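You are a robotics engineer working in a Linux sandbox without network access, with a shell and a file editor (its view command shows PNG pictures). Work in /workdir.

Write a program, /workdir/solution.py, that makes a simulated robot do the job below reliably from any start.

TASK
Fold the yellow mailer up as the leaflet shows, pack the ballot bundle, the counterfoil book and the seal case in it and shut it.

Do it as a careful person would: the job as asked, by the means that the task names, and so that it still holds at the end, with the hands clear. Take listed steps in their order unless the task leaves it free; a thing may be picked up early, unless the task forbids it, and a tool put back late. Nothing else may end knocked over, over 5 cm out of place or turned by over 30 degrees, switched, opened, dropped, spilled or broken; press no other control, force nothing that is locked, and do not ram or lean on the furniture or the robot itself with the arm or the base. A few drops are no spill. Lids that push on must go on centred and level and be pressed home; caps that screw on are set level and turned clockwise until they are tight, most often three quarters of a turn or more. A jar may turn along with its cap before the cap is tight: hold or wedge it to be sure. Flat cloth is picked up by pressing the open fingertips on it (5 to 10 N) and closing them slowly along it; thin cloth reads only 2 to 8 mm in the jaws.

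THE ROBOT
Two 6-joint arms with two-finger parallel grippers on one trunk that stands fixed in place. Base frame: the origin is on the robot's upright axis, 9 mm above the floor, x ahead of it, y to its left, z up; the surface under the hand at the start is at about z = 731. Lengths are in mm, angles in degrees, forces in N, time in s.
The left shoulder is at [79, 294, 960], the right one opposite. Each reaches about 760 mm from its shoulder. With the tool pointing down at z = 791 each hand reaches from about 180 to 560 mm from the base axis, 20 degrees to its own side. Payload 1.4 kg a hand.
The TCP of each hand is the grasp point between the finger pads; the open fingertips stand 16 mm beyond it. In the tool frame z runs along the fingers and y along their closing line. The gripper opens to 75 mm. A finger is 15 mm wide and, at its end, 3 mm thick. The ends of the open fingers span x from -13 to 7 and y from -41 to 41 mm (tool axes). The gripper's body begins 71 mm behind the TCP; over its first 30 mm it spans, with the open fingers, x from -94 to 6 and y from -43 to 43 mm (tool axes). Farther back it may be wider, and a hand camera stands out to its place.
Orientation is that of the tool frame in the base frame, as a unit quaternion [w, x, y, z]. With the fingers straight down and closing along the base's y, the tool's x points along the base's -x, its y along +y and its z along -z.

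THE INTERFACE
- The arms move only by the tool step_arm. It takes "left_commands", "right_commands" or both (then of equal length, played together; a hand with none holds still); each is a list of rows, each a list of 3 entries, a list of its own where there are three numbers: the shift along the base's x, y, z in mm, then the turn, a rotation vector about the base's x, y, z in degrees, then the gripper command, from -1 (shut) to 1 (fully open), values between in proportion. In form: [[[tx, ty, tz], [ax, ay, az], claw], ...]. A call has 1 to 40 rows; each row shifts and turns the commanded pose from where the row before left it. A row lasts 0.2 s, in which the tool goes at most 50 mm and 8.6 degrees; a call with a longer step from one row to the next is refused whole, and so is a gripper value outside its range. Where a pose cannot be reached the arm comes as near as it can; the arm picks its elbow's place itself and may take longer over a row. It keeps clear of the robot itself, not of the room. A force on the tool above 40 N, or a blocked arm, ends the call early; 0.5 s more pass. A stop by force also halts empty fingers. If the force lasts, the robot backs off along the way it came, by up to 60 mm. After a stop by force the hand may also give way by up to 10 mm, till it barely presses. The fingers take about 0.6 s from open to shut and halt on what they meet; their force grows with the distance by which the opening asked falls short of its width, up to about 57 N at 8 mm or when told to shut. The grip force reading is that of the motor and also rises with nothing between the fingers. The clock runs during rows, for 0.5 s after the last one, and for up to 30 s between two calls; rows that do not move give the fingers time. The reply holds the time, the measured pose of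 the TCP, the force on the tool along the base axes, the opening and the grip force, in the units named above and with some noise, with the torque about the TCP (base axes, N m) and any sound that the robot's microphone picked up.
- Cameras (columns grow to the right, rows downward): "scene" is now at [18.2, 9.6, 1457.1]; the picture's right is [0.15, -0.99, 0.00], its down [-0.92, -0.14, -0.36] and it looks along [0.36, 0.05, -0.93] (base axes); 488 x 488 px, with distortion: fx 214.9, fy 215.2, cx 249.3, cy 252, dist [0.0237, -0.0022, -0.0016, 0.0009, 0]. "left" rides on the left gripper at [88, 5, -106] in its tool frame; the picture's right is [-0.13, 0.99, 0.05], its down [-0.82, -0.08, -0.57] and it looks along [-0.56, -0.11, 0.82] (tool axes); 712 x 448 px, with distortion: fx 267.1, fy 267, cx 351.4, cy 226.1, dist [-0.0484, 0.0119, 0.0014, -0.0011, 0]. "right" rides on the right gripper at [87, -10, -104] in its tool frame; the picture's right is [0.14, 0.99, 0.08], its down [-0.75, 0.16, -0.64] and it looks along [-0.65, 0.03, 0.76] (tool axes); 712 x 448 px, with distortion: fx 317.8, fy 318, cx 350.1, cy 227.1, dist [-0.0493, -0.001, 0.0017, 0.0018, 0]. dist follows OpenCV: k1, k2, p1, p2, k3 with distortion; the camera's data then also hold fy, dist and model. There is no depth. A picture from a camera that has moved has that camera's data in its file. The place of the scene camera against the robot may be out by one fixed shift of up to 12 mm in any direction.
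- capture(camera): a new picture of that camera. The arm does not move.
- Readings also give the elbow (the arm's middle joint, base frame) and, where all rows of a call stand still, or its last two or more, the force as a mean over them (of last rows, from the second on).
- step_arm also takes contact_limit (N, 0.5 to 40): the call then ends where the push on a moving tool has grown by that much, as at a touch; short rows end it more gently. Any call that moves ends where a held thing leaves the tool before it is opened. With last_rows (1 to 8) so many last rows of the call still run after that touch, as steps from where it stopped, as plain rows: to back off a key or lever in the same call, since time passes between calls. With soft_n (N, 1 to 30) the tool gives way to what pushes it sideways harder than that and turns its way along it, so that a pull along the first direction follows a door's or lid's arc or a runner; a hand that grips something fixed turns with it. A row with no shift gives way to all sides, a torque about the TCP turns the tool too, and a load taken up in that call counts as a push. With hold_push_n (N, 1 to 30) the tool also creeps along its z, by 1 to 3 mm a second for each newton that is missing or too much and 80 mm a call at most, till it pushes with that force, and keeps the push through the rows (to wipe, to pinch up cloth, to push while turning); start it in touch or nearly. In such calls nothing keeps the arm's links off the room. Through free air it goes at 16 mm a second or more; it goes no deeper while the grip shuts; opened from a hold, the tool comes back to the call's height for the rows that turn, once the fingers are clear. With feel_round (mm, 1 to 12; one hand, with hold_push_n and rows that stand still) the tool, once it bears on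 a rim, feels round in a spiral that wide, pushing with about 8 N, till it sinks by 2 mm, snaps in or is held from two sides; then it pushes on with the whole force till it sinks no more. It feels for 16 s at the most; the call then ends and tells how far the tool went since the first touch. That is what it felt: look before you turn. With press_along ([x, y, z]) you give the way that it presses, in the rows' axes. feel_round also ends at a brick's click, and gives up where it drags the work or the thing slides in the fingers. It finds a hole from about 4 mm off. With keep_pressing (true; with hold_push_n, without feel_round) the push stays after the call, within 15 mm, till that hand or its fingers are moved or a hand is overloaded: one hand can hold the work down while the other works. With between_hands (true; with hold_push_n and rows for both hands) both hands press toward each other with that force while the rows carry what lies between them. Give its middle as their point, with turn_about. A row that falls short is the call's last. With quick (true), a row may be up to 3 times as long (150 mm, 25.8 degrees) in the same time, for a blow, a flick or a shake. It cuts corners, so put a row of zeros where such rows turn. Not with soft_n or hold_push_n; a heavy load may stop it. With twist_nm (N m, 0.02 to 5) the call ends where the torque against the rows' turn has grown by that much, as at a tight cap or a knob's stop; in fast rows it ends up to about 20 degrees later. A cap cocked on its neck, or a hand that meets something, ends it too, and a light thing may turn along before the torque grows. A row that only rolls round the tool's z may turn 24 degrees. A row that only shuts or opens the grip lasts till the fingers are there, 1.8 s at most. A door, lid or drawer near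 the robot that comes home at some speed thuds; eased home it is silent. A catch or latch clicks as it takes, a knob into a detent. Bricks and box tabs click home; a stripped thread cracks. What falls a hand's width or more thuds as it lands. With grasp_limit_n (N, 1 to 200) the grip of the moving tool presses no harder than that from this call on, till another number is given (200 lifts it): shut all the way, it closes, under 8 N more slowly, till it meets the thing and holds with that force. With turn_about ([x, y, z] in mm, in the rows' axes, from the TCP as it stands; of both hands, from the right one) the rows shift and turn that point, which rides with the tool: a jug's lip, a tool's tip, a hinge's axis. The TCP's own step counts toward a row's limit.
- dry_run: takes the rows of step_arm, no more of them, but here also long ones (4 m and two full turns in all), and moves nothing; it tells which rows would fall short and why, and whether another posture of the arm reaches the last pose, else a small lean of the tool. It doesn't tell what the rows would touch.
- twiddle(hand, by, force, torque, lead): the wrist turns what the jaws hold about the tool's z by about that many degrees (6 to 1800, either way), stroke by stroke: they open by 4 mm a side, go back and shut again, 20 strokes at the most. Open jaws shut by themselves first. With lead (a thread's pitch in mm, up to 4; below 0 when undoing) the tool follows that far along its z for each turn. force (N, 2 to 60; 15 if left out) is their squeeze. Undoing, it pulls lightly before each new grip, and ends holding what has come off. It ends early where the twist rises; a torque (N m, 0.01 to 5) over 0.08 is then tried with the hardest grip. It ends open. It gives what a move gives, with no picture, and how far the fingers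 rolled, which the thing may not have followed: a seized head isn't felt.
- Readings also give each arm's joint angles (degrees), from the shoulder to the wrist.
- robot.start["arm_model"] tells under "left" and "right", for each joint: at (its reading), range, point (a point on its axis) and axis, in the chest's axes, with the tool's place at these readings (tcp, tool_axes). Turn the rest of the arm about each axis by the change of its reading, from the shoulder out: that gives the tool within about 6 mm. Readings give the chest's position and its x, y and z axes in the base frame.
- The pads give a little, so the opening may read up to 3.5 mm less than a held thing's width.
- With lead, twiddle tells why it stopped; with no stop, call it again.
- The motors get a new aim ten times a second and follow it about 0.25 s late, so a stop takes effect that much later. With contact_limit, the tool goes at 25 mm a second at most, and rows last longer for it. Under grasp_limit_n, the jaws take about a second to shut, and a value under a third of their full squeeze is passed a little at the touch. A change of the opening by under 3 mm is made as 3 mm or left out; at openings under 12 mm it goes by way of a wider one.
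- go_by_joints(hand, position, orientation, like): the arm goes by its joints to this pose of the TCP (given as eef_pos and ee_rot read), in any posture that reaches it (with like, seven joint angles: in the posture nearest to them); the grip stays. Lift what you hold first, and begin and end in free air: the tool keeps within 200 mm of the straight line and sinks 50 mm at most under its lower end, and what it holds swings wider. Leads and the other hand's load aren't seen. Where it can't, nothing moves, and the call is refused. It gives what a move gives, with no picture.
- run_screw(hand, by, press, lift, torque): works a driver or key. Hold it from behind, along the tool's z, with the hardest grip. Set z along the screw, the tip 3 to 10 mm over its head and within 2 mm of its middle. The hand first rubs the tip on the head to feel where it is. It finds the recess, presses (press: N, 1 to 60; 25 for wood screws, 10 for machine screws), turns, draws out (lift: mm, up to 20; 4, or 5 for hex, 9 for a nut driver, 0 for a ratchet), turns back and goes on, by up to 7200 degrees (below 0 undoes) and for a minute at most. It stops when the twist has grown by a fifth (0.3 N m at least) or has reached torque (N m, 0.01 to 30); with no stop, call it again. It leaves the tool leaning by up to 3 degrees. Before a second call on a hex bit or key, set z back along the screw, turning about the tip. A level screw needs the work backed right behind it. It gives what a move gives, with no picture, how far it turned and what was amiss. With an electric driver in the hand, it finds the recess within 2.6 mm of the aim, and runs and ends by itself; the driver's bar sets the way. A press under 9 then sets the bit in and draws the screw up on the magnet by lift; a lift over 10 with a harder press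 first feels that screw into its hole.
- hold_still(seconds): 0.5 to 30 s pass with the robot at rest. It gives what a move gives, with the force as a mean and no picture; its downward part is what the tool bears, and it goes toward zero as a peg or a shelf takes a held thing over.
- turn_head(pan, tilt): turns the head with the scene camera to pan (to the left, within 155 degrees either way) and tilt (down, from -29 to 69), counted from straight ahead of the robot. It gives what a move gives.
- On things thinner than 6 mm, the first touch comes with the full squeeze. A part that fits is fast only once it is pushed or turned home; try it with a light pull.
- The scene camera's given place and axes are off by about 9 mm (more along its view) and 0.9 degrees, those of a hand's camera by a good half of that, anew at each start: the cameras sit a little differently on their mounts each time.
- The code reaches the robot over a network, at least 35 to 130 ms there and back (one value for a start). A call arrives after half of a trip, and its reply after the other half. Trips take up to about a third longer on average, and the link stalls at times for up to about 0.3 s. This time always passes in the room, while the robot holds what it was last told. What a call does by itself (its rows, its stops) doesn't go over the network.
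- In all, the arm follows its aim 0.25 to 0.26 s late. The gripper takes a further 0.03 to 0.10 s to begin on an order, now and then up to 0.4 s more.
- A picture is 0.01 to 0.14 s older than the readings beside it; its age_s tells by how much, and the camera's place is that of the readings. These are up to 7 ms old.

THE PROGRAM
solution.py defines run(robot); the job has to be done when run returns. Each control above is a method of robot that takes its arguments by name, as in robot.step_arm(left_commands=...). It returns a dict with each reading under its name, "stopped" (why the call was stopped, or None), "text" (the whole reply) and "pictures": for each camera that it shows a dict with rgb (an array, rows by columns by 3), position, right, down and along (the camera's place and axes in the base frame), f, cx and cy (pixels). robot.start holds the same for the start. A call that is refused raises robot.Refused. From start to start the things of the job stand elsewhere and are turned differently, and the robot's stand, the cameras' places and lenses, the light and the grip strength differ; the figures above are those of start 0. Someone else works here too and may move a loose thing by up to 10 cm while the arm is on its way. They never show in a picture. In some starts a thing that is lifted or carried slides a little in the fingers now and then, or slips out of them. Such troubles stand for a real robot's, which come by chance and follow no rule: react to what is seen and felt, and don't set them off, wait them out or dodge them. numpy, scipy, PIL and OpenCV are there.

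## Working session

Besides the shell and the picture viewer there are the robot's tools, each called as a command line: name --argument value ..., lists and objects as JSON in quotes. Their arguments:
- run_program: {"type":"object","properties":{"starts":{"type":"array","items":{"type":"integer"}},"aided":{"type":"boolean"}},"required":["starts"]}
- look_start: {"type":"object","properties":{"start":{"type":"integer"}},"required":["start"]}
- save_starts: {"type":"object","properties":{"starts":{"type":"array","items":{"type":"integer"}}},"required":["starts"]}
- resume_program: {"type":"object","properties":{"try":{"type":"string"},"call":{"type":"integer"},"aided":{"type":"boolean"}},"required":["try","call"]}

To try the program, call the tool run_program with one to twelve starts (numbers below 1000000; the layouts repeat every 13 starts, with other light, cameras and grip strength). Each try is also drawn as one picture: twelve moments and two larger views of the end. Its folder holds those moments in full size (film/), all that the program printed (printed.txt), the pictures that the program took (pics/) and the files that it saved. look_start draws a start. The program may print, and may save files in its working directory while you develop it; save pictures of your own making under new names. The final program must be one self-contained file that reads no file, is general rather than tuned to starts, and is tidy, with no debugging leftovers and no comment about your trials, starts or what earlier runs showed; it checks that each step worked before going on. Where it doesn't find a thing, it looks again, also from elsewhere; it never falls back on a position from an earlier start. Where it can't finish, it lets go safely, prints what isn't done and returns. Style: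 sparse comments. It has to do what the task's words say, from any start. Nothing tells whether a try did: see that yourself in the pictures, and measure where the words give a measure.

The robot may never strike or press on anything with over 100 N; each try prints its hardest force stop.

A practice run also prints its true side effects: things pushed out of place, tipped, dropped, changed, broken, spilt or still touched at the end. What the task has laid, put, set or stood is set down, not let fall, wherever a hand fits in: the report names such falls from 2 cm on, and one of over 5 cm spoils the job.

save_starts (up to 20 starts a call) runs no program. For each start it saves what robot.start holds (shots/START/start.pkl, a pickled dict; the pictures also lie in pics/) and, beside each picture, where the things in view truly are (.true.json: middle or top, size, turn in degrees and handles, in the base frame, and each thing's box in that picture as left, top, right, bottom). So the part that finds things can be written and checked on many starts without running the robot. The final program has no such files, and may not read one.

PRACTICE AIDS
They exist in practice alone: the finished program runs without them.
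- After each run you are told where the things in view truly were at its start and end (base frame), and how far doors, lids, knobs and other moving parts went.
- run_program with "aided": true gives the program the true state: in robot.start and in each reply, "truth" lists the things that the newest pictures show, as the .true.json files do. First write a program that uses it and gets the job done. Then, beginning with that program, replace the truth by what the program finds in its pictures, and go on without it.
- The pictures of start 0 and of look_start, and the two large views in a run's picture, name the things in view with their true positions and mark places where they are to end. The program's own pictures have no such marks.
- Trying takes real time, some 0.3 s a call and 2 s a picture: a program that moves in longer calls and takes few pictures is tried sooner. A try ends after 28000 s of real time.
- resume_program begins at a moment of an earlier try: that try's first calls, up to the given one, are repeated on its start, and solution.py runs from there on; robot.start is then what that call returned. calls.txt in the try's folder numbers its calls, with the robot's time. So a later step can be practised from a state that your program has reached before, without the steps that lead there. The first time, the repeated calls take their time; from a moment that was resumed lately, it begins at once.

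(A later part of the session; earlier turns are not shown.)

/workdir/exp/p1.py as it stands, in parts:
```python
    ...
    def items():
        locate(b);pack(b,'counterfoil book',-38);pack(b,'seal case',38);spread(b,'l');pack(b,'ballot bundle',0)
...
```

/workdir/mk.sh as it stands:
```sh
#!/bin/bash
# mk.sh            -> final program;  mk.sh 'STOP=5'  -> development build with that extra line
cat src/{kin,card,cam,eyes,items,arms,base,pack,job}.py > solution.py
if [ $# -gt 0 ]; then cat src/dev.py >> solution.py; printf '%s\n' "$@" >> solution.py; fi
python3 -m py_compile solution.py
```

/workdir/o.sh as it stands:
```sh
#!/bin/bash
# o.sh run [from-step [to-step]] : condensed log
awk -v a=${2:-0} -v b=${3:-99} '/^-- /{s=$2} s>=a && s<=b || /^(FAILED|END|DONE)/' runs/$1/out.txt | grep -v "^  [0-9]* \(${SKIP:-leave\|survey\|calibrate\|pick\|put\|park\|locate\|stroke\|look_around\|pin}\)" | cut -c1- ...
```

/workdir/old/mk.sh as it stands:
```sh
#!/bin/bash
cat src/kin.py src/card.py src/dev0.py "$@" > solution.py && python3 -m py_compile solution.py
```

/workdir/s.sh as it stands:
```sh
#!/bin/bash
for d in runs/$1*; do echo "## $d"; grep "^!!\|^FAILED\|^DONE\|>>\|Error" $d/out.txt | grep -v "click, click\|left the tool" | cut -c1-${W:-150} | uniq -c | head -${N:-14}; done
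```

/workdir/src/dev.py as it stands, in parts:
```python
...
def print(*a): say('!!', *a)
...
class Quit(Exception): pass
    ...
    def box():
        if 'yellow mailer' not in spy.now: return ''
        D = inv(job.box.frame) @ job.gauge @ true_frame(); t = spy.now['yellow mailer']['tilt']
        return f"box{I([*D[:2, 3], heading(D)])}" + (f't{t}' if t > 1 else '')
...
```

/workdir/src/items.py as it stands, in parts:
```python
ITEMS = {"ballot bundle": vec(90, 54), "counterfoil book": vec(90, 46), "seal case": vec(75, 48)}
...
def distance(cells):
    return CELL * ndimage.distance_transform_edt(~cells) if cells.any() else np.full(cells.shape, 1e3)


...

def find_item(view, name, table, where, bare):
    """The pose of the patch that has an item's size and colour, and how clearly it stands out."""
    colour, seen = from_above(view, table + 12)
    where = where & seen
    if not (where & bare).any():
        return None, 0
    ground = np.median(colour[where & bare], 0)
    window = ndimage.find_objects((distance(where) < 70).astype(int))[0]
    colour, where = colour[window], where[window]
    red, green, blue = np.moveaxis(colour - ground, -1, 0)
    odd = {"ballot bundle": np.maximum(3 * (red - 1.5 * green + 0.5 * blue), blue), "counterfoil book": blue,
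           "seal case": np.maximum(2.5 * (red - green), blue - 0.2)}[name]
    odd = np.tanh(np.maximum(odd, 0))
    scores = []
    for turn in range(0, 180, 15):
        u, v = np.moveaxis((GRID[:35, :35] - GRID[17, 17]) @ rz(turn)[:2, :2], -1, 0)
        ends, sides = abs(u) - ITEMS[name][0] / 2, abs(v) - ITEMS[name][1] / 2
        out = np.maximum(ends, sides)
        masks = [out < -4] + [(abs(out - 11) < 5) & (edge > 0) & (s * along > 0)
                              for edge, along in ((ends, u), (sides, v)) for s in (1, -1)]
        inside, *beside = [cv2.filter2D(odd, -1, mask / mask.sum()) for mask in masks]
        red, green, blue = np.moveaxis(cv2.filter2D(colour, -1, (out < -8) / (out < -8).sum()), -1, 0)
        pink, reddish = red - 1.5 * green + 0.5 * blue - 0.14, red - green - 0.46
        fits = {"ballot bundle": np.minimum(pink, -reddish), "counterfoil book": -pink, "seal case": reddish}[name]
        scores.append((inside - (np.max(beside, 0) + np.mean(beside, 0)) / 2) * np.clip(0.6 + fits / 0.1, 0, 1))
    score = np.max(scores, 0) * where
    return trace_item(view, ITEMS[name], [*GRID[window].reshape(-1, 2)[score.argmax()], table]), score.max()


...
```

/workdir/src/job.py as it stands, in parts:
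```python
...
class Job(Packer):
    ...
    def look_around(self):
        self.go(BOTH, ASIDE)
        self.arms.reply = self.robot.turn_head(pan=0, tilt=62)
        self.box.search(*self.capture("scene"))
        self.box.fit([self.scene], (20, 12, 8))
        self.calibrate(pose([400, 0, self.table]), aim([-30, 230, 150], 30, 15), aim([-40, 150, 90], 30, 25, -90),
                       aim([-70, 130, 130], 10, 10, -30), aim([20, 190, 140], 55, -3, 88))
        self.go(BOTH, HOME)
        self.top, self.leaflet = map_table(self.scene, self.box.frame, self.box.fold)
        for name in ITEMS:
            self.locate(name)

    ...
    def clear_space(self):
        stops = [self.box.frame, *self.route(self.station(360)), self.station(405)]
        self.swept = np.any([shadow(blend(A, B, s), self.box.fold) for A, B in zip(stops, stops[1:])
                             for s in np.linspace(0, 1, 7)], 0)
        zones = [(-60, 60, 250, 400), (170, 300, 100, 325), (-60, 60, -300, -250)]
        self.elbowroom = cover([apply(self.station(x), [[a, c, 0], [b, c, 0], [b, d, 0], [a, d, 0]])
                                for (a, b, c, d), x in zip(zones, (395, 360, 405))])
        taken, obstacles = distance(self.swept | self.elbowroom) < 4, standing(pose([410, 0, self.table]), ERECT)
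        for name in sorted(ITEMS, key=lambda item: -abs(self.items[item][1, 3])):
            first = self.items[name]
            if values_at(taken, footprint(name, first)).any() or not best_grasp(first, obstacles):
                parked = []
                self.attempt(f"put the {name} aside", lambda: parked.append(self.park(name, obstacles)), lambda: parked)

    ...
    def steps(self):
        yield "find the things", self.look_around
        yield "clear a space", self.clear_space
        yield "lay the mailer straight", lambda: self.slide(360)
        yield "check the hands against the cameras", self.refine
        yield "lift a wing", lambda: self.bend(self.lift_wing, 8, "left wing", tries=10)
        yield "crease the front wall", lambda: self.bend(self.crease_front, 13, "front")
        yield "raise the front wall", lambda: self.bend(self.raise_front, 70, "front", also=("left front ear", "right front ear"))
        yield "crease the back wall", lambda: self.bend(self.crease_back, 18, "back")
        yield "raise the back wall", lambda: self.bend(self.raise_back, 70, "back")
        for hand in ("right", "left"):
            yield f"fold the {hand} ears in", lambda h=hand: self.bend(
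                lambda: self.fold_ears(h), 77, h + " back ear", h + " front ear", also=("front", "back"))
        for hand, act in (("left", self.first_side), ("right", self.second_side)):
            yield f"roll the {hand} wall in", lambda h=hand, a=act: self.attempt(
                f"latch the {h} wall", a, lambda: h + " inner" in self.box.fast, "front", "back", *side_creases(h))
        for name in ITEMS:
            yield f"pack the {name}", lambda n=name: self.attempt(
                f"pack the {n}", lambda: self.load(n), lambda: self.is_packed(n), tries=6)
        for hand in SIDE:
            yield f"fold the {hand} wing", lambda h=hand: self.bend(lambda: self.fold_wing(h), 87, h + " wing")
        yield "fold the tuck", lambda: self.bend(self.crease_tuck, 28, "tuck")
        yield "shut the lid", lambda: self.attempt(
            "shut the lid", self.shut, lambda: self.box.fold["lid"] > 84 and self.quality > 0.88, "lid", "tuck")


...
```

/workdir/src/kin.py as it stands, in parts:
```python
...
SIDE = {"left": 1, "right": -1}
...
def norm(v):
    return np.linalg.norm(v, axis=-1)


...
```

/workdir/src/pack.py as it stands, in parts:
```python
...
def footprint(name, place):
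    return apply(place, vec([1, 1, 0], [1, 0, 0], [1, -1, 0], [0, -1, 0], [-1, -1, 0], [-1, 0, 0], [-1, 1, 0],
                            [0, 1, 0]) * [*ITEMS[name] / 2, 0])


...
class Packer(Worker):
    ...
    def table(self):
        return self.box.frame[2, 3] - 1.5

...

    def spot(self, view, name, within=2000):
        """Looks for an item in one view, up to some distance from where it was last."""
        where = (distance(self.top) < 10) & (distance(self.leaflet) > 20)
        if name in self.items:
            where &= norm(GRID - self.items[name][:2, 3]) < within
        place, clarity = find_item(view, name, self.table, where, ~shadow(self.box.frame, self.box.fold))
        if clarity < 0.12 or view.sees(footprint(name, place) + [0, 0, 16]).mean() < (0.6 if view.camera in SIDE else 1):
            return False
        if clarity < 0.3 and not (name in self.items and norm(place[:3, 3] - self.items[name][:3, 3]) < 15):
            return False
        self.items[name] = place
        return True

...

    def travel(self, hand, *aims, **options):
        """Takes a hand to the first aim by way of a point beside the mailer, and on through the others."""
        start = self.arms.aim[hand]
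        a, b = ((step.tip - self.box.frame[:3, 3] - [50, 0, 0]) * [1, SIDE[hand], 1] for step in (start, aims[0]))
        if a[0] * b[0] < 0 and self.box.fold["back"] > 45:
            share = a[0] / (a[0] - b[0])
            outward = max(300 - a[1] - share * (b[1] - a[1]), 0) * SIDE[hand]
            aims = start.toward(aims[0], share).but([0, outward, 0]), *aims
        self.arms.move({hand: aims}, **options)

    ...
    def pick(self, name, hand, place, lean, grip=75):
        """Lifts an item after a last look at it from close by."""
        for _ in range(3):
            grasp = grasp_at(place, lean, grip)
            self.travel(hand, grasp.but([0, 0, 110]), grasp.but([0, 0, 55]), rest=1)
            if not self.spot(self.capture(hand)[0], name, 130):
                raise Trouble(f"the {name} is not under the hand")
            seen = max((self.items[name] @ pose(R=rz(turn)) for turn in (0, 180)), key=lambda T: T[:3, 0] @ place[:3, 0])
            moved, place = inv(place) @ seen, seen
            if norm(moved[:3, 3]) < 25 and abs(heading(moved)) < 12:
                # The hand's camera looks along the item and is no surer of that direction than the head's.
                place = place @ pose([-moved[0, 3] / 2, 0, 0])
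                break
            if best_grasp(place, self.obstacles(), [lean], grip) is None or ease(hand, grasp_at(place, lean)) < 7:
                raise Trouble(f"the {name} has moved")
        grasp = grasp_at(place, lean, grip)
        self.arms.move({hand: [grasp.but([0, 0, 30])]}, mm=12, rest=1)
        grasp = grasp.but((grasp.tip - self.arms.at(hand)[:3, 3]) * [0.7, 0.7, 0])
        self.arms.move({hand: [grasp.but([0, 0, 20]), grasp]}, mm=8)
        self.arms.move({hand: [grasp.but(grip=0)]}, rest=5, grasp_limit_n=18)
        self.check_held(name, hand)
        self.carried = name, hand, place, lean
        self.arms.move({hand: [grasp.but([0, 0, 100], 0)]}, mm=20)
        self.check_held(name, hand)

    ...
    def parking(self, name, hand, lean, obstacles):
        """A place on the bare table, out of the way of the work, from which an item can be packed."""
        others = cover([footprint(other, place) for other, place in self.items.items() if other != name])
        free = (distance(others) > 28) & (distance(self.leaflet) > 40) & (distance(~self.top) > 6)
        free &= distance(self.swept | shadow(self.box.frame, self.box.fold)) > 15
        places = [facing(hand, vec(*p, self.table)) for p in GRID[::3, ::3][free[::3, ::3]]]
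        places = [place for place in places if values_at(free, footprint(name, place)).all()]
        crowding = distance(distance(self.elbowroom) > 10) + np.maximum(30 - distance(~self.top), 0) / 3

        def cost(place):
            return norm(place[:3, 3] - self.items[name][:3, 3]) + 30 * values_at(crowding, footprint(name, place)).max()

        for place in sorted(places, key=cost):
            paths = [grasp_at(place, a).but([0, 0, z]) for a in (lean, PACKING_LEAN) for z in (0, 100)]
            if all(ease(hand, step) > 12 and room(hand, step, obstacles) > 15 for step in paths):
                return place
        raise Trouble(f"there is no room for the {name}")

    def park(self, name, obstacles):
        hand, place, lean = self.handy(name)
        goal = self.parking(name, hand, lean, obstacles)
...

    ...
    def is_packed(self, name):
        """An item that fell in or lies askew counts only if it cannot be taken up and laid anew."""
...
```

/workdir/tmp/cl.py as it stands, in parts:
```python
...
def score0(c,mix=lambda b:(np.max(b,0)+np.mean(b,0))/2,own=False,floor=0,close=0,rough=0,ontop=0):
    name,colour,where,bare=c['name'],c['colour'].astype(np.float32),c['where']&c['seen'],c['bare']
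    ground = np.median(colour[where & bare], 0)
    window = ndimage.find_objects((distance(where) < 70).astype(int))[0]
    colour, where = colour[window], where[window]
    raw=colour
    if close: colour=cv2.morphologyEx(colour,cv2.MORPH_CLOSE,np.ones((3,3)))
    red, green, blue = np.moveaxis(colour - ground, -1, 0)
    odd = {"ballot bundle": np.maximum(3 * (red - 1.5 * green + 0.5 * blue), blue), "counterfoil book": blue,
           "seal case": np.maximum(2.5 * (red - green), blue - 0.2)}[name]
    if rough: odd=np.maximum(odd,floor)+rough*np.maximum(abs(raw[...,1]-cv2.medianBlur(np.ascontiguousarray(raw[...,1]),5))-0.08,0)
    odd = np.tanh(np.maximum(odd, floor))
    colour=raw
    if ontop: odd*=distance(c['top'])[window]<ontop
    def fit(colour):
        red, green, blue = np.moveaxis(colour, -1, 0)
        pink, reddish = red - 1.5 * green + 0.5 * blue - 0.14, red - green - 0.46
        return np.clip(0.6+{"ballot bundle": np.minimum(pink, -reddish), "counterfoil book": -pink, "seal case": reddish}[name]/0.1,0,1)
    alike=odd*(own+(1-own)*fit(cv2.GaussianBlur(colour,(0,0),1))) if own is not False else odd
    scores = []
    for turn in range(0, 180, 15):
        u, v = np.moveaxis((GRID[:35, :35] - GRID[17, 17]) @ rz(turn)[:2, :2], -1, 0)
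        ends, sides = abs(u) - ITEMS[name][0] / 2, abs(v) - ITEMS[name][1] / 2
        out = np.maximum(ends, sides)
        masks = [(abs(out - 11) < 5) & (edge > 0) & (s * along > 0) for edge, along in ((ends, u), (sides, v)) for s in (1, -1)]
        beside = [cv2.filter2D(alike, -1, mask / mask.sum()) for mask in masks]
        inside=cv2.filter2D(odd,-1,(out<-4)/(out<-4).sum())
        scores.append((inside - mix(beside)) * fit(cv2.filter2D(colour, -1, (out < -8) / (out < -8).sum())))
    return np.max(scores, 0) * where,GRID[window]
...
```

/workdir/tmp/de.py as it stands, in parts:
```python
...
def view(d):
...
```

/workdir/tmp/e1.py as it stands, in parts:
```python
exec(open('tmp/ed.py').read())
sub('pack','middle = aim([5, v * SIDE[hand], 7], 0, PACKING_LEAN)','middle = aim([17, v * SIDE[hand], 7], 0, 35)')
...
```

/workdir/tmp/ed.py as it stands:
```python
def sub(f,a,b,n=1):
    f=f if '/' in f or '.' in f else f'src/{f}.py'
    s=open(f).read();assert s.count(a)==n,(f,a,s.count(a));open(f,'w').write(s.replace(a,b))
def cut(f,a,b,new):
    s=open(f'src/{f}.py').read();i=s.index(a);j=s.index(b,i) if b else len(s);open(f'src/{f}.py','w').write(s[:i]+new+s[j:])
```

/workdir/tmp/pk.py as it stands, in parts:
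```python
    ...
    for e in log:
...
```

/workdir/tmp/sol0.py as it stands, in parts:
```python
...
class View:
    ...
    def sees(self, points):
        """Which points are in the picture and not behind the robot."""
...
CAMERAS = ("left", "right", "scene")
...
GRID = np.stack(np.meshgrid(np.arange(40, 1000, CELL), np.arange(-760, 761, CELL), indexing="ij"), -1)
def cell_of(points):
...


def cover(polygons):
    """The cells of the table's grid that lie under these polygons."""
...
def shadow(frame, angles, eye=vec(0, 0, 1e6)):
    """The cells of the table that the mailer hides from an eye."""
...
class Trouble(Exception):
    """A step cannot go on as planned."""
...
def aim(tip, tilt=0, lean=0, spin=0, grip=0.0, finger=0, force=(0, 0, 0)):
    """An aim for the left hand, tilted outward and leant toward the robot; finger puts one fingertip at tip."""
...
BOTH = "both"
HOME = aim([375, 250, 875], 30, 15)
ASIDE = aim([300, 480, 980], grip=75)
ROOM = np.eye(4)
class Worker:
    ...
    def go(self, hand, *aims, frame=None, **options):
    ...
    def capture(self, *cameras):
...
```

View /workdir/tmp/a.png

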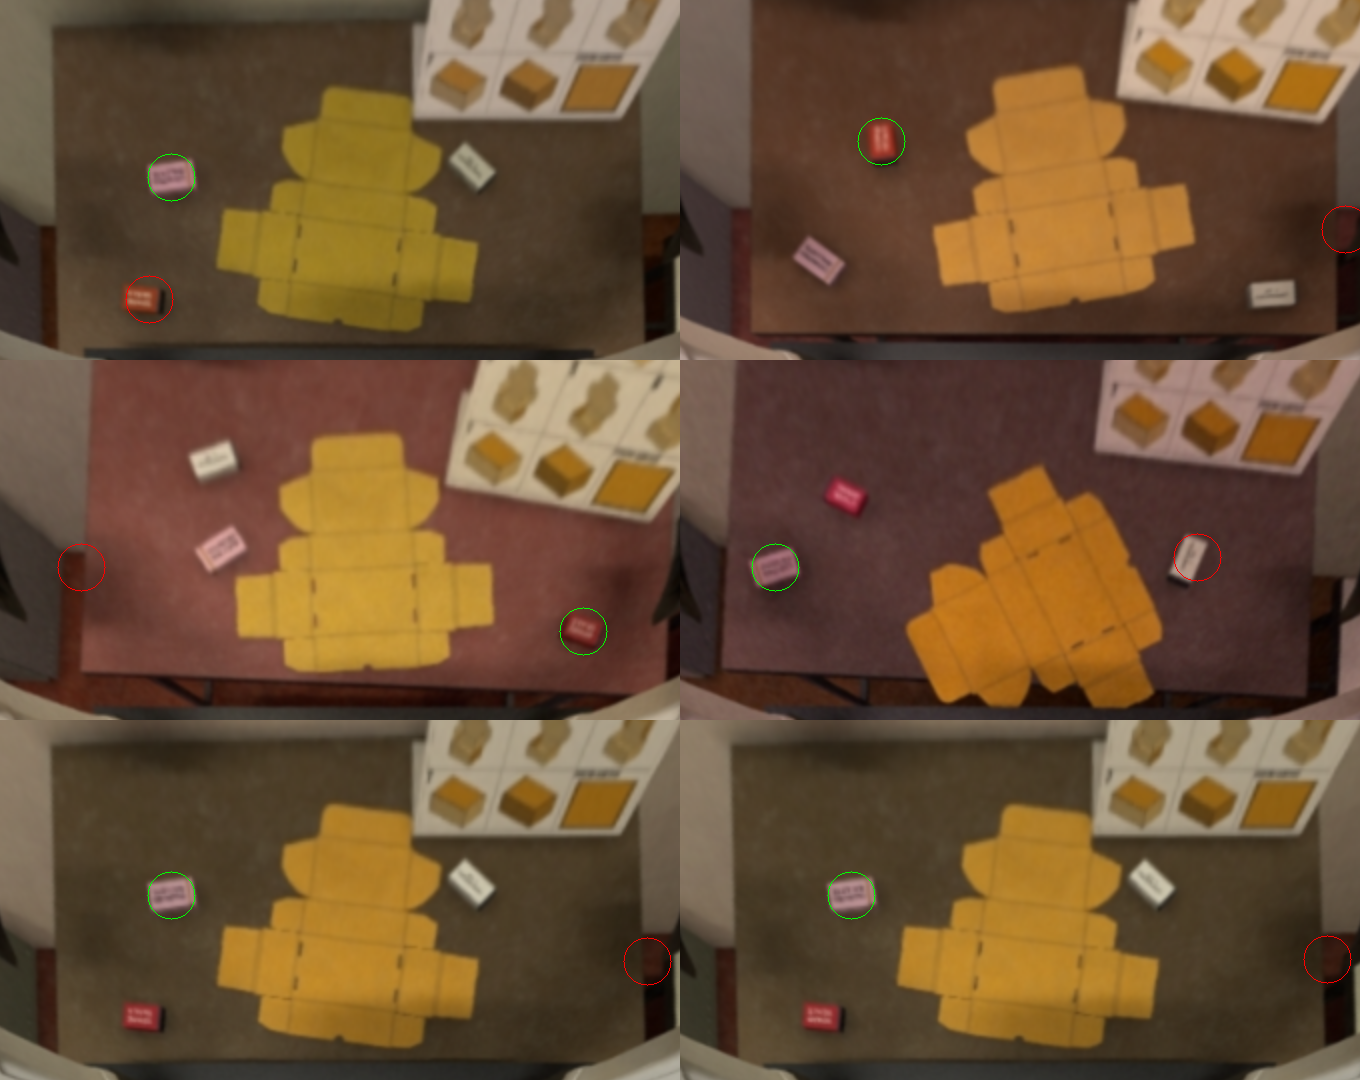

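```bash
cd /workdir && python3 - <<'EOF'
exec(open('tmp/ed.py').read())
sub('items','def find_item(view, name, table, where, bare):','def find_item(view, name, table, where, bare, likely):')
sub('items','''    red, green, blue = np.moveaxis(colour - ground, -1, 0)
''','''    lettering = np.maximum(abs(colour - cv2.medianBlur(colour, 5))[..., 1] - 0.08, 0)
    red, green, blue = np.moveaxis(cv2.morphologyEx(colour, cv2.MORPH_CLOSE, np.ones((3, 3))) - ground, -1, 0)
''')
sub('items','odd = np.tanh(np.maximum(odd, 0))','odd = np.tanh(np.maximum(odd, -0.15) + 2 * lettering)')
sub('items','score = np.max(scores, 0) * where','score = (np.max(scores, 0) + 0.16 * likely[window]) * where')
cut('pack','    def spot(self, view','    def travel(self','''    def others(self, name):
        """The cells under the other items on the table."""
        return cover([footprint(other, place) for other, place in self.items.items() if other not in (name, *self.packed)])

    def spot(self, view, name, least, within=2000):
        """Looks for an item in one view, up to some distance from where it was last."""
        off = norm(GRID - self.items[name][:2, 3]) if name in self.items else np.full(self.top.shape, 100)
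        where = (distance(~self.top) > 6) & (distance(self.leaflet) > 20) & (distance(self.others(name)) > 8) & (off < within)
        place, clarity = find_item(view, name, self.table, where, ~shadow(self.box.frame, self.box.fold), off < 15)
        if clarity < least or view.sees(footprint(name, place) + [0, 0, 16]).mean() < (0.6 if view.camera in SIDE else 1):
            return False
        self.items[name] = place
        return True

    def locate(self, name):
        if self.spot(self.scene, name, 0.42, 160):
            return
        for outlook, least in ((ASIDE, 0.32), (aim([380, 330, 960], 0, 15), 0.32), (aim([330, 170, 960], 0, 10, 60), 0.32),
                               (ASIDE, 0.22)):
            self.go(BOTH, outlook, frame=ROOM, rest=1)
            if any(self.spot(self.capture(camera)[0], name, least) for camera in CAMERAS[::-1]):
                return self.go(BOTH, HOME)
        raise Trouble(f"the {name} is not to be seen")

''')
sub('pack','self.spot(self.capture(hand)[0], name, 130)','self.spot(self.capture(hand)[0], name, 0.3, 130)')
sub('pack','''        others = cover([footprint(other, place) for other, place in self.items.items() if other != name])
        free = (distance(others) > 28) &''','''        free = (distance(self.others(name)) > 28) &''')
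sub('job','''        for name in ITEMS:
            self.locate(name)''','''        for name in reversed(ITEMS):
            self.locate(name)''')
sub('job','lambda: parked.append(self.park(name, obstacles)), lambda: parked)','lambda: parked.append(self.park(name, obstacles)), lambda: parked,\n                             tries=7)')
sub('job','lambda: self.is_packed(n), tries=6)','lambda: self.is_packed(n), tries=8)')
EOF
sed -n 60,100p src/pack.py; cat > tmp/cl4.py <<'EOF'
import sys;sys.argv=['','pass'];exec(open('tmp/cl.py').read())
r=sorted((round(float(distance(~c['top'])[tuple(cell_of(c['true'][:3,3]))])),c['id']) for c in C)
for x in r[:12]: print(x)
EOF
python3 tmp/cl4.py
```

```text
class Packer(Worker):
    """Handles the three items."""

    def __init__(self, robot):
        super().__init__(robot)
        self.items, self.laid, self.packed, self.gap_made = {}, set(), {}, False
        self.top = self.leaflet = self.swept = self.elbowroom = self.carried = None

    @property
    def table(self):
        return self.box.frame[2, 3] - 1.5

    def obstacles(self):
        return standing(self.box.frame, self.box.fold)

    def others(self, name):
        """The cells under the other items on the table."""
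        return cover([footprint(other, place) for other, place in self.items.items() if other not in (name, *self.packed)])

    def spot(self, view, name, least, within=2000):
        """Looks for an item in one view, up to some distance from where it was last."""
        off = norm(GRID - self.items[name][:2, 3]) if name in self.items else np.full(self.top.shape, 100)
        where = (distance(~self.top) > 6) & (distance(self.leaflet) > 20) & (distance(self.others(name)) > 8) & (off < within)
        place, clarity = find_item(view, name, self.table, where, ~shadow(self.box.frame, self.box.fold), off < 15)
        if clarity < least or view.sees(footprint(name, place) + [0, 0, 16]).mean() < (0.6 if view.camera in SIDE else 1):
            return False
        self.items[name] = place
        return True

    def locate(self, name):
        if self.spot(self.scene, name, 0.42, 160):
            return
        for outlook, least in ((ASIDE, 0.32), (aim([380, 330, 960], 0, 15), 0.32), (aim([330, 170, 960], 0, 10, 60), 0.32),
                               (ASIDE, 0.22)):
            self.go(BOTH, outlook, frame=ROOM, rest=1)
            if any(self.spot(self.capture(camera)[0], name, least) for camera in CAMERAS[::-1]):
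                return self.go(BOTH, HOME)
        raise Trouble(f"the {name} is not to be seen")

(14, ('093_start81', 3, 'scene', 'counterfoil book', ''))
(18, ('093_start81', 340, 'right', 'counterfoil book', ''))
(20, ('093_start80', 3, 'scene', 'seal case', ''))
(25, ('079_start3', 3, 'scene', 'counterfoil book', ''))
(25, ('093_start80', 396, 'scene', 'seal case', ''))
(25, ('093_start80', 403, 'left', 'seal case', ''))
(28, ('091_start71', 3, 'scene', 'counterfoil book', ''))
(28, ('091_start71', 26, 'scene', 'counterfoil book', ''))
(28, ('091_start71', 37, 'scene', 'counterfoil book', ''))
(28, ('091_start71', 48, 'scene', 'counterfoil book', ''))
(36, ('080_start6', 3, 'scene', 'counterfoil book', ''))
(36, ('080_start6', 18, 'left', 'counterfoil book', ''))
```

```bash
cd /workdir && python3 - <<'EOF'
exec(open('tmp/ed.py').read())
sub('items','bare, likely):','bare, favour):')
sub('items','0.16 * likely[window]','favour[window]')
sub('pack','''        where = (distance(~self.top) > 6) & (distance(self.leaflet) > 20) & (distance(self.others(name)) > 8) & (off < within)
        place, clarity = find_item(view, name, self.table, where, ~shadow(self.box.frame, self.box.fold), off < 15)
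''','''        where = (off < within) & (distance(self.top) < 14) & (distance(self.leaflet) > 20) & (distance(self.others(name)) > 8)
        favour = 0.16 * (off < 15) - 0.16 * (distance(~self.top) < 6)
        place, clarity = find_item(view, name, self.table, where, ~shadow(self.box.frame, self.box.fold), favour)
''')
EOF
./mk.sh 'ONCE=3'; grep '==' runs/095_start96/out.txt | tail -1; grep '==' runs/091_start76/out.txt | sed -n 4p
```

```text
== 12 call 364 t=670
== 3 call 145 t=215
```

resume_program --try "095_start89" --call 163 --aided true

```text
start 89: the program ran to its end; ended at 1028 s after 384 calls; force stops 0; side effects: none; picture: runs/096_start89/film.png
truly, at the start (base frame, mm): yellow mailer middle [418.0, 143.0, 747.0], turned -169.0 degrees; ballot bundle middle [547.0, 353.0, 754.0], turned -20.0 degrees; yellow mailer inside top [419.0, 139.0, 749.0], turned -169.0 degrees; counterfoil book middle [367.0, -268.0, 754.0], turned -141.0 degrees; seal case middle [372.0, 339.0, 754.0], turned 107.0 degrees; yellow mailer right lid wing middle [335.0, -82.0, 747.0], turned to 0.0 degrees (shut 90.0, open 0.0); yellow mailer right back ear middle [305.0, 18.0, 747.0], turned to 0.0 degrees (shut 90.0, open 0.0); yellow mailer right wall top middle [237.0, 108.0, 747.0], turned to 0.0 degrees (shut 90.0, open 0.0); yellow mailer right outer wall middle [276.0, 115.0, 747.0], turned to -0.0 degrees (shut 90.0, open 0.0); yellow mailer right inner wall middle [198.0, 100.0, 747.0], turned to 0.0 degrees (shut 90.0, open 0.0); yellow mailer right front ear middle [266.0, 217.0, 747.0], turned to -0.0 degrees (shut 90.0, open 0.0); yellow mailer lid middle [457.0, -57.0, 747.0], turned to 0.0 degrees (shut 90.0, open 0.0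); yellow mailer back wall middle [438.0, 42.0, 747.0], turned to -0.0 degrees (shut 90.0, open 0.0); yellow mailer front wall middle [398.0, 244.0, 747.0], turned to 0.0 degrees (shut 90.0, open 0.0); yellow mailer tuck flap middle [476.0, -153.0, 747.0], turned to -0.0 degrees (shut 90.0, open 0.0); yellow mailer left lid wing middle [580.0, -34.0, 747.0], turned to 0.0 degrees (shut 90.0, open 0.0)
truly, at the end (base frame, mm): yellow mailer middle [410.0, -4.0, 747.0], turned -86.0 degrees; yellow mailer right wall top middle [417.0, -109.0, 820.0], turned to 90.4 degrees (shut 90.0, open 0.0); yellow mailer left wall top middle [403.0, 100.0, 820.0], turned to 88.8 degrees (shut 90.0, open 0.0); yellow mailer left front ear middle [366.0, 98.0, 783.0], turned to 89.6 degrees (shut 90.0, open 0.0); yellow mailer right outer wall middle [417.0, -113.0, 784.0], turned to 89.6 degrees (shut 90.0, open 0.0); yellow mailer left outer wall middle [403.0, 104.0, 784.0], turned to 89.6 degrees (shut 90.0, open 0.0); yellow mailer right inner wall middle [417.0, -106.0, 784.0], turned to 89.0 degrees (shut 90.0, open 0.0); yellow mailer right lid wing middle [417.0, -100.0, 790.0], turned to 92.4 degrees (shut 90.0, open 0.0); yellow mailer left inner wall middle [403.0, 97.0, 784.0], turned to 90.6 degrees (shut 90.0, open 0.0); yellow mailer left lid wing middle [404.0, 91.0, 790.0], turned to 93.0 degrees (shut 90.0, open 0.0); yellow mailer front wall middle [343.0, -9.0, 784.0], turned to 89.3 degrees (shut 90.0, open 0.0); yellow mailer tuck flap middle [346.0, -9.0, 783.0], turned to 88.7 degrees (shut 90.0, open 0.0); yellow mailer lid middle [410.0, -4.0, 818.0], turned to 91.0 degrees (shut 90.0, open 0.0); yellow mailer back wall middle [476.0, 0.0, 784.0], turned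 to 91.0 degrees (shut 90.0, open 0.0); leaflet middle [717.0, -430.0, 878.0], turned -89.0 degrees
truly, parts that move: yellow mailer right lid wing turns from 90 (shut) to 0 (open) degrees: 0 at the start, 0 to 168.8 on the way, 92.4 at the end; yellow mailer right back ear turns from 90 (shut) to 0 (open) degrees: 0 at the start, -29.5 to 164.9 on the way, 89.6 at the end; yellow mailer right wall top turns from 90 (shut) to 0 (open) degrees: 0 at the start, -0.3 to 96.2 on the way, 90.4 at the end; yellow mailer right outer wall turns from 90 (shut) to 0 (open) degrees: -0 at the start, -0 to 90.3 on the way, 89.6 at the end; yellow mailer right inner wall turns from 90 (shut) to 0 (open) degrees: 0 at the start, 0 to 107.8 on the way, 89 at the end; yellow mailer right front ear turns from 90 (shut) to 0 (open) degrees: -0 at the start, -73.8 to 172 on the way, 89.6 at the end; yellow mailer lid turns from 90 (shut) to 0 (open) degrees: 0 at the start, -15.5 to 91 on the way, 91 at the end; yellow mailer back wall turns from 90 (shut) to 0 (open) degrees: -0 at the start, -0.9 to 149.5 on the way, 91 at the end
```

resume_program --try "095_start96" --call 364 --aided true

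```text
start 96: the program ran to its end; ended at 1011 s after 158 calls; force stops 0; side effects: none; picture: runs/097_start96/film.png
truly, at the start (base frame, mm): yellow mailer middle [403.0, -46.0, 747.0], turned -87.0 degrees; ballot bundle middle [501.0, 243.0, 754.0], turned -57.0 degrees; yellow mailer inside top [407.0, -45.0, 749.0], turned -87.0 degrees; counterfoil book middle [681.0, 256.0, 754.0], turned 109.0 degrees; seal case middle [340.0, -484.0, 754.0], turned 71.0 degrees; yellow mailer front wall middle [300.0, -51.0, 747.0], turned to 0.0 degrees (shut 90.0, open 0.0); yellow mailer right front ear middle [308.0, -186.0, 747.0], turned to -0.0 degrees (shut 90.0, open 0.0); yellow mailer right outer wall middle [410.0, -190.0, 747.0], turned to 0.0 degrees (shut 90.0, open 0.0); yellow mailer right wall top middle [412.0, -230.0, 747.0], turned to 0.0 degrees (shut 90.0, open 0.0); yellow mailer left front ear middle [295.0, 84.0, 747.0], turned to -0.0 degrees (shut 90.0, open 0.0); yellow mailer right inner wall middle [414.0, -269.0, 747.0], turned to 0.0 degrees (shut 90.0, open 0.0); yellow mailer left inner wall middle [392.0, 178.0, 747.0], turned to 0.0 degrees (shut 90.0, open 0.0); yellow mailer left outer wall middle [396.0, 99.0, 747.0], turned to 0.0 degrees (shut 90.0, open 0.0); yellow mailer right back ear middle [511.0, -175.0, 747.0], turned to 0.0 degrees (shut 90.0, open 0.0); yellow mailer back wall middle [506.0, -40.0, 747.0], turned to -0.0 degrees (shut 90.0, open 0.0); yellow mailer left wall top middle [394.0, 139.0, 747.0], turned to 0.0 degrees (shut 90.0, open 0.0)
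truly, at the end (base frame, mm): yellow mailer middle [409.0, 4.0, 747.0], turned -87.0 degrees; yellow mailer left wall top middle [403.0, 109.0, 820.0], turned to 89.6 degrees (shut 90.0, open 0.0); yellow mailer right wall top middle [415.0, -101.0, 820.0], turned to 88.7 degrees (shut 90.0, open 0.0); yellow mailer right front ear middle [378.0, -103.0, 783.0], turned to 89.6 degrees (shut 90.0, open 0.0); yellow mailer left front ear middle [366.0, 107.0, 783.0], turned to 89.6 degrees (shut 90.0, open 0.0); yellow mailer left outer wall middle [403.0, 113.0, 784.0], turned to 89.6 degrees (shut 90.0, open 0.0); yellow mailer right outer wall middle [415.0, -104.0, 784.0], turned to 89.6 degrees (shut 90.0, open 0.0); yellow mailer left inner wall middle [403.0, 106.0, 784.0], turned to 89.8 degrees (shut 90.0, open 0.0); yellow mailer left lid wing middle [404.0, 100.0, 790.0], turned to 92.6 degrees (shut 90.0, open 0.0); yellow mailer right inner wall middle [415.0, -97.0, 784.0], turned to 90.7 degrees (shut 90.0, open 0.0); yellow mailer right lid wing middle [415.0, -91.0, 790.0], turned to 93.8 degrees (shut 90.0, open 0.0); yellow mailer front wall middle [342.0, 1.0, 783.0], turned to 89.3 degrees (shut 90.0, open 0.0); yellow mailer lid middle [409.0, 4.0, 818.0], turned to 91.0 degrees (shut 90.0, open 0.0); yellow mailer tuck flap middle [345.0, 1.0, 782.0], turned to 88.7 degrees (shut 90.0, open 0.0); leaflet middle [694.0, -433.0, 878.0], turned -100.0 degrees
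truly, parts that move: yellow mailer front wall turns from 90 (shut) to 0 (open) degrees: 0 at the start, 0 to 160 on the way, 89.3 at the end; yellow mailer right front ear turns from 90 (shut) to 0 (open) degrees: -0 at the start, -73.3 to 172 on the way, 89.6 at the end; yellow mailer right outer wall turns from 90 (shut) to 0 (open) degrees: 0 at the start, 0 to 90.3 on the way, 89.6 at the end; yellow mailer right wall top turns from 90 (shut) to 0 (open) degrees: 0 at the start, -0.3 to 94.7 on the way, 88.7 at the end; yellow mailer left front ear turns from 90 (shut) to 0 (open) degrees: -0 at the start, -73.3 to 170.7 on the way, 89.6 at the end; yellow mailer right inner wall turns from 90 (shut) to 0 (open) degrees: 0 at the start, 0 to 109.5 on the way, 90.7 at the end; yellow mailer left inner wall turns from 90 (shut) to 0 (open) degrees: 0 at the start, 0 to 110.2 on the way, 89.8 at the end; yellow mailer left outer wall turns from 90 (shut) to 0 (open) degrees: 0 at the start, 0 to 90.4 on the way, 89.6 at the end
```

```bash
cd /workdir; ./s.sh 096; ./s.sh 097; ./o.sh 096_start89 4 4 | head -12; grep spot runs/096*/out.txt runs/097*/out.txt | cut -d: -f2; python3 tmp/pk.py runs/096* runs/097*
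```

```text
## runs/096_start89
      1 DONE
## runs/097_start96
      1 DONE
-- 4 lift a wing
 * 168 see 0.99 [369 5 -4] box[-2 0 0]
  169 lift_wing l[210 162 10]e[-2 0 -3]F[0 -1 1]g18 box[-2 0 0] 
  170 lift_wing l[210 161 -5]e[-2 0 9]F[-3 1 4]g21 box[-2 0 0] 
  172 lift_wing l[210 151 4]e[-3 -6 1]F[-3 7 3]g22 box[-2 0 0] 
  173 lift_wing l[210 124 56]e[-10 -36 -8]F[-5 0 0]g21 box[-2 0 0] lw=7
 * 179 see 0.98 [369 6 -4] box[0 -1 0] lw=7/nan
 * 185 see 0.98 [370 6 -4] box[-1 -1 0]
  186 lift_wing l[210 162 10]e[-4 2 -5]F[0 0 1]g20 box[-1 -1 0] lw=2
  187 lift_wing l[210 161 -5]e[-4 4 8]F[1 2 10]g20 box[-1 -1 0] 
  189 lift_wing l[210 151 3]e[-5 -5 1]F[-2 6 2]g21 box[-1 -1 0] 
  190 lift_wing l[210 124 56]e[-7 -17 -9]F[-2 3 1]g20 box[-1 -1 0] lw=64
 * 406 spot scene ballot bundle False [544 368 8] err [-5 -1 1]
 * 408 spot scene ballot bundle True [551 369 6] err [2 -1 -1]
 * 409 spot scene ballot bundle True [551 369 6] err [2 -1 -1]
 * 411 spot left ballot bundle True [552 370 6] err [4 0 -1]
 * 428 spot scene ballot bundle True [415 43 0] err [3 0 -1]
 * 429 spot scene counterfoil book False [364 -340 -7] err [8 -2 1]
 * 431 spot scene counterfoil book True [365 -342 171] err [7 0 -1]
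 * 432 spot scene counterfoil book True [365 -342 171] err [7 0 -1]
 * 434 spot right counterfoil book True [359 -343 171] err [13 2 -1]
 * 451 spot scene counterfoil book True [418 -33 0] err [3 0 -2]
 * 452 spot scene seal case False [340 440 27] err [3 2 -1]
 * 454 spot scene seal case True [344 441 27] err [-1 3 -1]
 * 455 spot scene seal case True [344 441 27] err [-1 3 -1]
 * 461 spot left seal case True [343 447 27] err [-3 -3 -1]
 * 478 spot scene seal case True [431 -8 0] err [-7 7 2]
 * 364 spot scene ballot bundle False [544 440 16] err [9 2 -1]
 * 366 spot scene ballot bundle True [536 431 18] err [-1 -4 1]
 * 367 spot scene ballot bundle True [536 431 18] err [-1 -4 1]
 * 369 spot left ballot bundle True [537 437 18] err [1 1 1]
 * 386 spot scene ballot bundle True [422 42 0] err [3 0 0]
 * 387 spot scene counterfoil book False [592 368 7] err [-7 -2 -1]
 * 389 spot scene counterfoil book True [581 361 9] err [5 3 1]
 * 390 spot scene counterfoil book True [581 361 9] err [5 3 1]
 * 392 spot left counterfoil book True [582 363 6] err [3 1 -2]
 * 409 spot scene counterfoil book True [423 -33 3] err [3 1 0]
 * 410 spot scene seal case False [340 -483 69] err [6 1 -2]
 * 412 spot scene seal case True [327 -485 72] err [0 13 1]
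 * 413 spot scene seal case True [327 -485 72] err [0 13 1]
 * 419 spot right seal case True [335 -492 72] err [-4 3 1]
 * 436 spot scene seal case False [418 1 1] err [2 0 -1]
 * 438 spot scene seal case True [430 -7 3] err [-9 8 1]
runs/096_start89
   447 pack b u1 v38 y-1 ext66 | c u8 v-38 y0 ext61
   456 spread b u1 v38 y-1 ext66 | c u8 v-38 y0 ext61
   466 pack b u3 v58 y-2 ext87 | c u10 v-54 y5 ext81
   485 fold_wing b u2 v59 y-2 ext88 | c u14 v-61 y7 ext89 | s u11 v-3 y-4 ext30
   530 span_tuck b u2 v59 y-2 ext88 | c u14 v-61 y8 ext90 | s u11 v-4 y-4 ext31
runs/097_start96
   405 pack b u4 v37 y-1 ext65 | c u8 v-37 y2 ext62
   414 spread b u4 v37 y-1 ext65 | c u8 v-37 y2 ext62
   424 pack b u7 v54 y-6 ext85 | c u13 v-56 y7 ext85
   446 fold_wing b u8 v53 y-6 ext85 | c u12 v-57 y6 ext85 | s u4 v-5 y0 ext29
   505 span_tuck b u9 v53 y-7 ext85 | c u13 v-57 y6 ext85 | s u6 v-4 y0 ext28
```

run_program --starts '[101,102,103,104,105,106,107,108,109,110,111,112]' --aided true

```text
start 101: the program ran to its end; ended at 1192 s after 642 calls; force stops 0; side effects: none; picture: runs/098_start101/film.png
truly, at the start (base frame, mm): yellow mailer middle [423.0, 74.0, 733.0], turned 138.0 degrees; ballot bundle middle [580.0, 318.0, 739.0], turned 157.0 degrees; yellow mailer inside top [420.0, 71.0, 734.0], turned 138.0 degrees; counterfoil book middle [425.0, -389.0, 739.0], turned -175.0 degrees; seal case middle [436.0, 374.0, 739.0], turned 131.0 degrees; yellow mailer lid middle [285.0, -77.0, 733.0], turned to -0.0 degrees (shut 90.0, open 0.0); yellow mailer tuck flap middle [220.0, -150.0, 733.0], turned to -0.0 degrees (shut 90.0, open 0.0); yellow mailer right lid wing middle [193.0, 6.0, 733.0], turned to 0.0 degrees (shut 90.0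, open 0.0); yellow mailer back wall middle [353.0, -2.0, 733.0], turned to -0.0 degrees (shut 90.0, open 0.0); yellow mailer left lid wing middle [377.0, -161.0, 733.0], turned to 0.0 degrees (shut 90.0, open 0.0); yellow mailer right back ear middle [254.0, 90.0, 733.0], turned to 0.0 degrees (shut 90.0, open 0.0); yellow mailer left back ear middle [455.0, -92.0, 733.0], turned to 0.0 degrees (shut 90.0, open 0.0); yellow mailer right outer wall middle [315.0, 172.0, 733.0], turned to -0.0 degrees (shut 90.0, open 0.0); yellow mailer right wall top middle [286.0, 198.0, 733.0], turned to 0.0 degrees (shut 90.0, open 0.0); yellow mailer left outer wall middle [530.0, -23.0, 733.0], turned to -0.0 degrees (shut 90.0, open 0.0); yellow mailer right inner wall middle [256.0, 225.0, 733.0], turned to 0.0 degrees (shut 90.0, open 0.0)
truly, at the end (base frame, mm): yellow mailer middle [411.0, -1.0, 733.0], turned -88.0 degrees; yellow mailer left wall top middle [407.0, 104.0, 806.0], turned to 89.2 degrees (shut 90.0, open 0.0); yellow mailer right wall top middle [415.0, -106.0, 806.0], turned to 89.0 degrees (shut 90.0, open 0.0); yellow mailer left front ear middle [371.0, 103.0, 768.0], turned to 89.6 degrees (shut 90.0, open 0.0); yellow mailer left outer wall middle [407.0, 107.0, 770.0], turned to 89.6 degrees (shut 90.0, open 0.0); yellow mailer right outer wall middle [415.0, -110.0, 770.0], turned to 89.6 degrees (shut 90.0, open 0.0); yellow mailer left inner wall middle [408.0, 100.0, 770.0], turned to 90.2 degrees (shut 90.0, open 0.0); yellow mailer right inner wall middle [415.0, -102.0, 770.0], turned to 90.4 degrees (shut 90.0, open 0.0); yellow mailer left lid wing middle [409.0, 94.0, 776.0], turned to 94.9 degrees (shut 90.0, open 0.0); yellow mailer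 right lid wing middle [416.0, -97.0, 776.0], turned to 93.1 degrees (shut 90.0, open 0.0); yellow mailer front wall middle [344.0, -4.0, 769.0], turned to 89.3 degrees (shut 90.0, open 0.0); yellow mailer tuck flap middle [348.0, -3.0, 768.0], turned to 88.4 degrees (shut 90.0, open 0.0); yellow mailer lid middle [412.0, -1.0, 803.0], turned to 91.2 degrees (shut 90.0, open 0.0); leaflet middle [717.0, -437.0, 864.0], turned -102.0 degrees
truly, parts that move: yellow mailer lid turns from 90 (shut) to 0 (open) degrees: -0 at the start, -15.5 to 91.2 on the way, 91.2 at the end; yellow mailer tuck flap turns from 90 (shut) to 0 (open) degrees: -0 at the start, -1.4 to 115.1 on the way, 88.4 at the end; yellow mailer right lid wing turns from 90 (shut) to 0 (open) degrees: 0 at the start, 0 to 168.2 on the way, 93.1 at the end; yellow mailer back wall turns from 90 (shut) to 0 (open) degrees: -0 at the start, -0.8 to 149.8 on the way, 90.8 at the end; yellow mailer left lid wing turns from 90 (shut) to 0 (open) degrees: 0 at the start, 0 to 172 on the way, 94.9 at the end; yellow mailer right back ear turns from 90 (shut) to 0 (open) degrees: 0 at the start, -30.9 to 172 on the way, 89.6 at the end; yellow mailer left back ear turns from 90 (shut) to 0 (open) degrees: 0 at the start, -30.9 to 157.3 on the way, 89.6 at the end; yellow mailer right outer wall turns from 90 (shut) to 0 (open) degrees: -0 at the start, -0 to 90.4 on the way, 89.6 at the end

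start 102: the program ran to its end; ended at 989 s after 519 calls; force stops 0; side effects: none; picture: runs/098_start102/film.png
truly, at the start (base frame, mm): yellow mailer middle [418.0, 143.0, 734.0], turned -169.0 degrees; ballot bundle middle [547.0, 353.0, 741.0], turned -20.0 degrees; yellow mailer inside top [419.0, 139.0, 736.0], turned -169.0 degrees; counterfoil book middle [367.0, -268.0, 741.0], turned -141.0 degrees; seal case middle [372.0, 339.0, 741.0], turned 107.0 degrees; yellow mailer right front ear middle [266.0, 217.0, 734.0], turned to -0.0 degrees (shut 90.0, open 0.0); yellow mailer right back ear middle [305.0, 18.0, 734.0], turned to 0.0 degrees (shut 90.0, open 0.0); yellow mailer right lid wing middle [335.0, -82.0, 734.0], turned to 0.0 degrees (shut 90.0, open 0.0); yellow mailer front wall middle [398.0, 244.0, 734.0], turned to 0.0 degrees (shut 90.0, open 0.0); yellow mailer right outer wall middle [276.0, 115.0, 734.0], turned to -0.0 degrees (shut 90.0, open 0.0); yellow mailer right wall top middle [237.0, 108.0, 734.0], turned to 0.0 degrees (shut 90.0, open 0.0); yellow mailer right inner wall middle [198.0, 100.0, 734.0], turned to 0.0 degrees (shut 90.0, open 0.0); yellow mailer back wall middle [438.0, 42.0, 734.0], turned to -0.0 degrees (shut 90.0, open 0.0); yellow mailer lid middle [457.0, -57.0, 734.0], turned to 0.0 degrees (shut 90.0, open 0.0); yellow mailer tuck flap middle [476.0, -153.0, 734.0], turned to -0.0 degrees (shut 90.0, open 0.0); yellow mailer left front ear middle [531.0, 269.0, 734.0], turned to -0.0 degrees (shut 90.0, open 0.0)
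truly, at the end (base frame, mm): yellow mailer middle [408.0, 1.0, 734.0], turned -86.0 degrees; yellow mailer left wall top middle [400.0, 106.0, 807.0], turned to 89.4 degrees (shut 90.0, open 0.0); yellow mailer right wall top middle [415.0, -104.0, 807.0], turned to 89.4 degrees (shut 90.0, open 0.0); yellow mailer right front ear middle [379.0, -107.0, 770.0], turned to 89.6 degrees (shut 90.0, open 0.0); yellow mailer left front ear middle [363.0, 103.0, 770.0], turned to 89.6 degrees (shut 90.0, open 0.0); yellow mailer left outer wall middle [400.0, 109.0, 771.0], turned to 89.6 degrees (shut 90.0, open 0.0); yellow mailer left inner wall middle [400.0, 102.0, 771.0], turned to 90.1 degrees (shut 90.0, open 0.0); yellow mailer left lid wing middle [401.0, 96.0, 777.0], turned to 93.3 degrees (shut 90.0, open 0.0); yellow mailer right outer wall middle [416.0, -107.0, 771.0], turned to 89.6 degrees (shut 90.0, open 0.0); yellow mailer right inner wall middle [415.0, -100.0, 771.0], turned to 90.1 degrees (shut 90.0, open 0.0); yellow mailer right lid wing middle [415.0, -94.0, 777.0], turned to 93.0 degrees (shut 90.0, open 0.0); yellow mailer lid middle [408.0, 1.0, 805.0], turned to 91.0 degrees (shut 90.0, open 0.0); yellow mailer front wall middle [341.0, -4.0, 770.0], turned to 89.3 degrees (shut 90.0, open 0.0); yellow mailer tuck flap middle [344.0, -4.0, 769.0], turned to 88.7 degrees (shut 90.0, open 0.0); leaflet middle [717.0, -430.0, 865.0], turned -89.0 degrees
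truly, parts that move: yellow mailer right front ear turns from 90 (shut) to 0 (open) degrees: -0 at the start, -74.2 to 172 on the way, 89.6 at the end; yellow mailer right back ear turns from 90 (shut) to 0 (open) degrees: 0 at the start, -30.1 to 168.6 on the way, 89.6 at the end; yellow mailer right lid wing turns from 90 (shut) to 0 (open) degrees: 0 at the start, 0 to 169.4 on the way, 93 at the end; yellow mailer front wall turns from 90 (shut) to 0 (open) degrees: 0 at the start, 0 to 160.3 on the way, 89.3 at the end; yellow mailer right outer wall turns from 90 (shut) to 0 (open) degrees: -0 at the start, -0 to 90.3 on the way, 89.6 at the end; yellow mailer right wall top turns from 90 (shut) to 0 (open) degrees: 0 at the start, -0.3 to 97.3 on the way, 89.4 at the end; yellow mailer right inner wall turns from 90 (shut) to 0 (open) degrees: 0 at the start, 0 to 109.4 on the way, 90.1 at the end; yellow mailer back wall turns from 90 (shut) to 0 (open) degrees: -0 at the start, -0.9 to 149.6 on the way, 91 at the end

start 103: the program ran to its end; ended at 1198 s after 642 calls; force stops 1, the hardest at 40 N; side effects: none; picture: runs/098_start103/film.png
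truly, at the start (base frame, mm): yellow mailer middle [477.0, 59.0, 746.0], turned -179.0 degrees; ballot bundle middle [525.0, -356.0, 752.0], turned -140.0 degrees; yellow mailer inside top [477.0, 55.0, 747.0], turned -179.0 degrees; counterfoil book middle [527.0, 286.0, 752.0], turned 53.0 degrees; seal case middle [451.0, 454.0, 752.0], turned -140.0 degrees; yellow mailer right front ear middle [341.0, 160.0, 746.0], turned to -0.0 degrees (shut 90.0, open 0.0); yellow mailer right back ear middle [343.0, -44.0, 746.0], turned to 0.0 degrees (shut 90.0, open 0.0); yellow mailer right inner wall middle [253.0, 57.0, 746.0], turned to 0.0 degrees (shut 90.0, open 0.0); yellow mailer right wall top middle [292.0, 57.0, 746.0], turned to 0.0 degrees (shut 90.0, open 0.0); yellow mailer right outer wall middle [332.0, 58.0, 746.0], turned to -0.0 degrees (shut 90.0, open 0.0); yellow mailer right lid wing middle [355.0, -147.0, 746.0], turned to 0.0 degrees (shut 90.0, open 0.0); yellow mailer front wall middle [476.0, 162.0, 746.0], turned to 0.0 degrees (shut 90.0, open 0.0); yellow mailer back wall middle [478.0, -44.0, 746.0], turned to -0.0 degrees (shut 90.0, open 0.0); yellow mailer lid middle [479.0, -145.0, 746.0], turned to 0.0 degrees (shut 90.0, open 0.0); yellow mailer left front ear middle [611.0, 163.0, 746.0], turned to -0.0 degrees (shut 90.0, open 0.0); yellow mailer tuck flap middle [481.0, -243.0, 746.0], turned to -0.0 degrees (shut 90.0, open 0.0)
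truly, at the end (base frame, mm): yellow mailer middle [406.0, -2.0, 746.0], turned -86.0 degrees; yellow mailer right wall top middle [414.0, -107.0, 819.0], turned to 89.5 degrees (shut 90.0, open 0.0); yellow mailer left wall top middle [399.0, 103.0, 819.0], turned to 87.6 degrees (shut 90.0, open 0.0); yellow mailer right front ear middle [377.0, -109.0, 781.0], turned to 89.6 degrees (shut 90.0, open 0.0); yellow mailer right outer wall middle [414.0, -110.0, 783.0], turned to 89.6 degrees (shut 90.0, open 0.0); yellow mailer left front ear middle [362.0, 101.0, 781.0], turned to 89.6 degrees (shut 90.0, open 0.0); yellow mailer left outer wall middle [399.0, 107.0, 783.0], turned to 89.6 degrees (shut 90.0, open 0.0); yellow mailer right inner wall middle [413.0, -103.0, 783.0], turned to 89.9 degrees (shut 90.0, open 0.0); yellow mailer right lid wing middle [413.0, -97.0, 789.0], turned to 93.3 degrees (shut 90.0, open 0.0); yellow mailer left inner wall middle [399.0, 99.0, 783.0], turned to 91.9 degrees (shut 90.0, open 0.0); yellow mailer left lid wing middle [400.0, 93.0, 789.0], turned to 93.5 degrees (shut 90.0, open 0.0); yellow mailer front wall middle [340.0, -6.0, 782.0], turned to 89.3 degrees (shut 90.0, open 0.0); yellow mailer tuck flap middle [343.0, -6.0, 781.0], turned to 88.7 degrees (shut 90.0, open 0.0); yellow mailer lid middle [407.0, -2.0, 817.0], turned to 91.0 degrees (shut 90.0, open 0.0)
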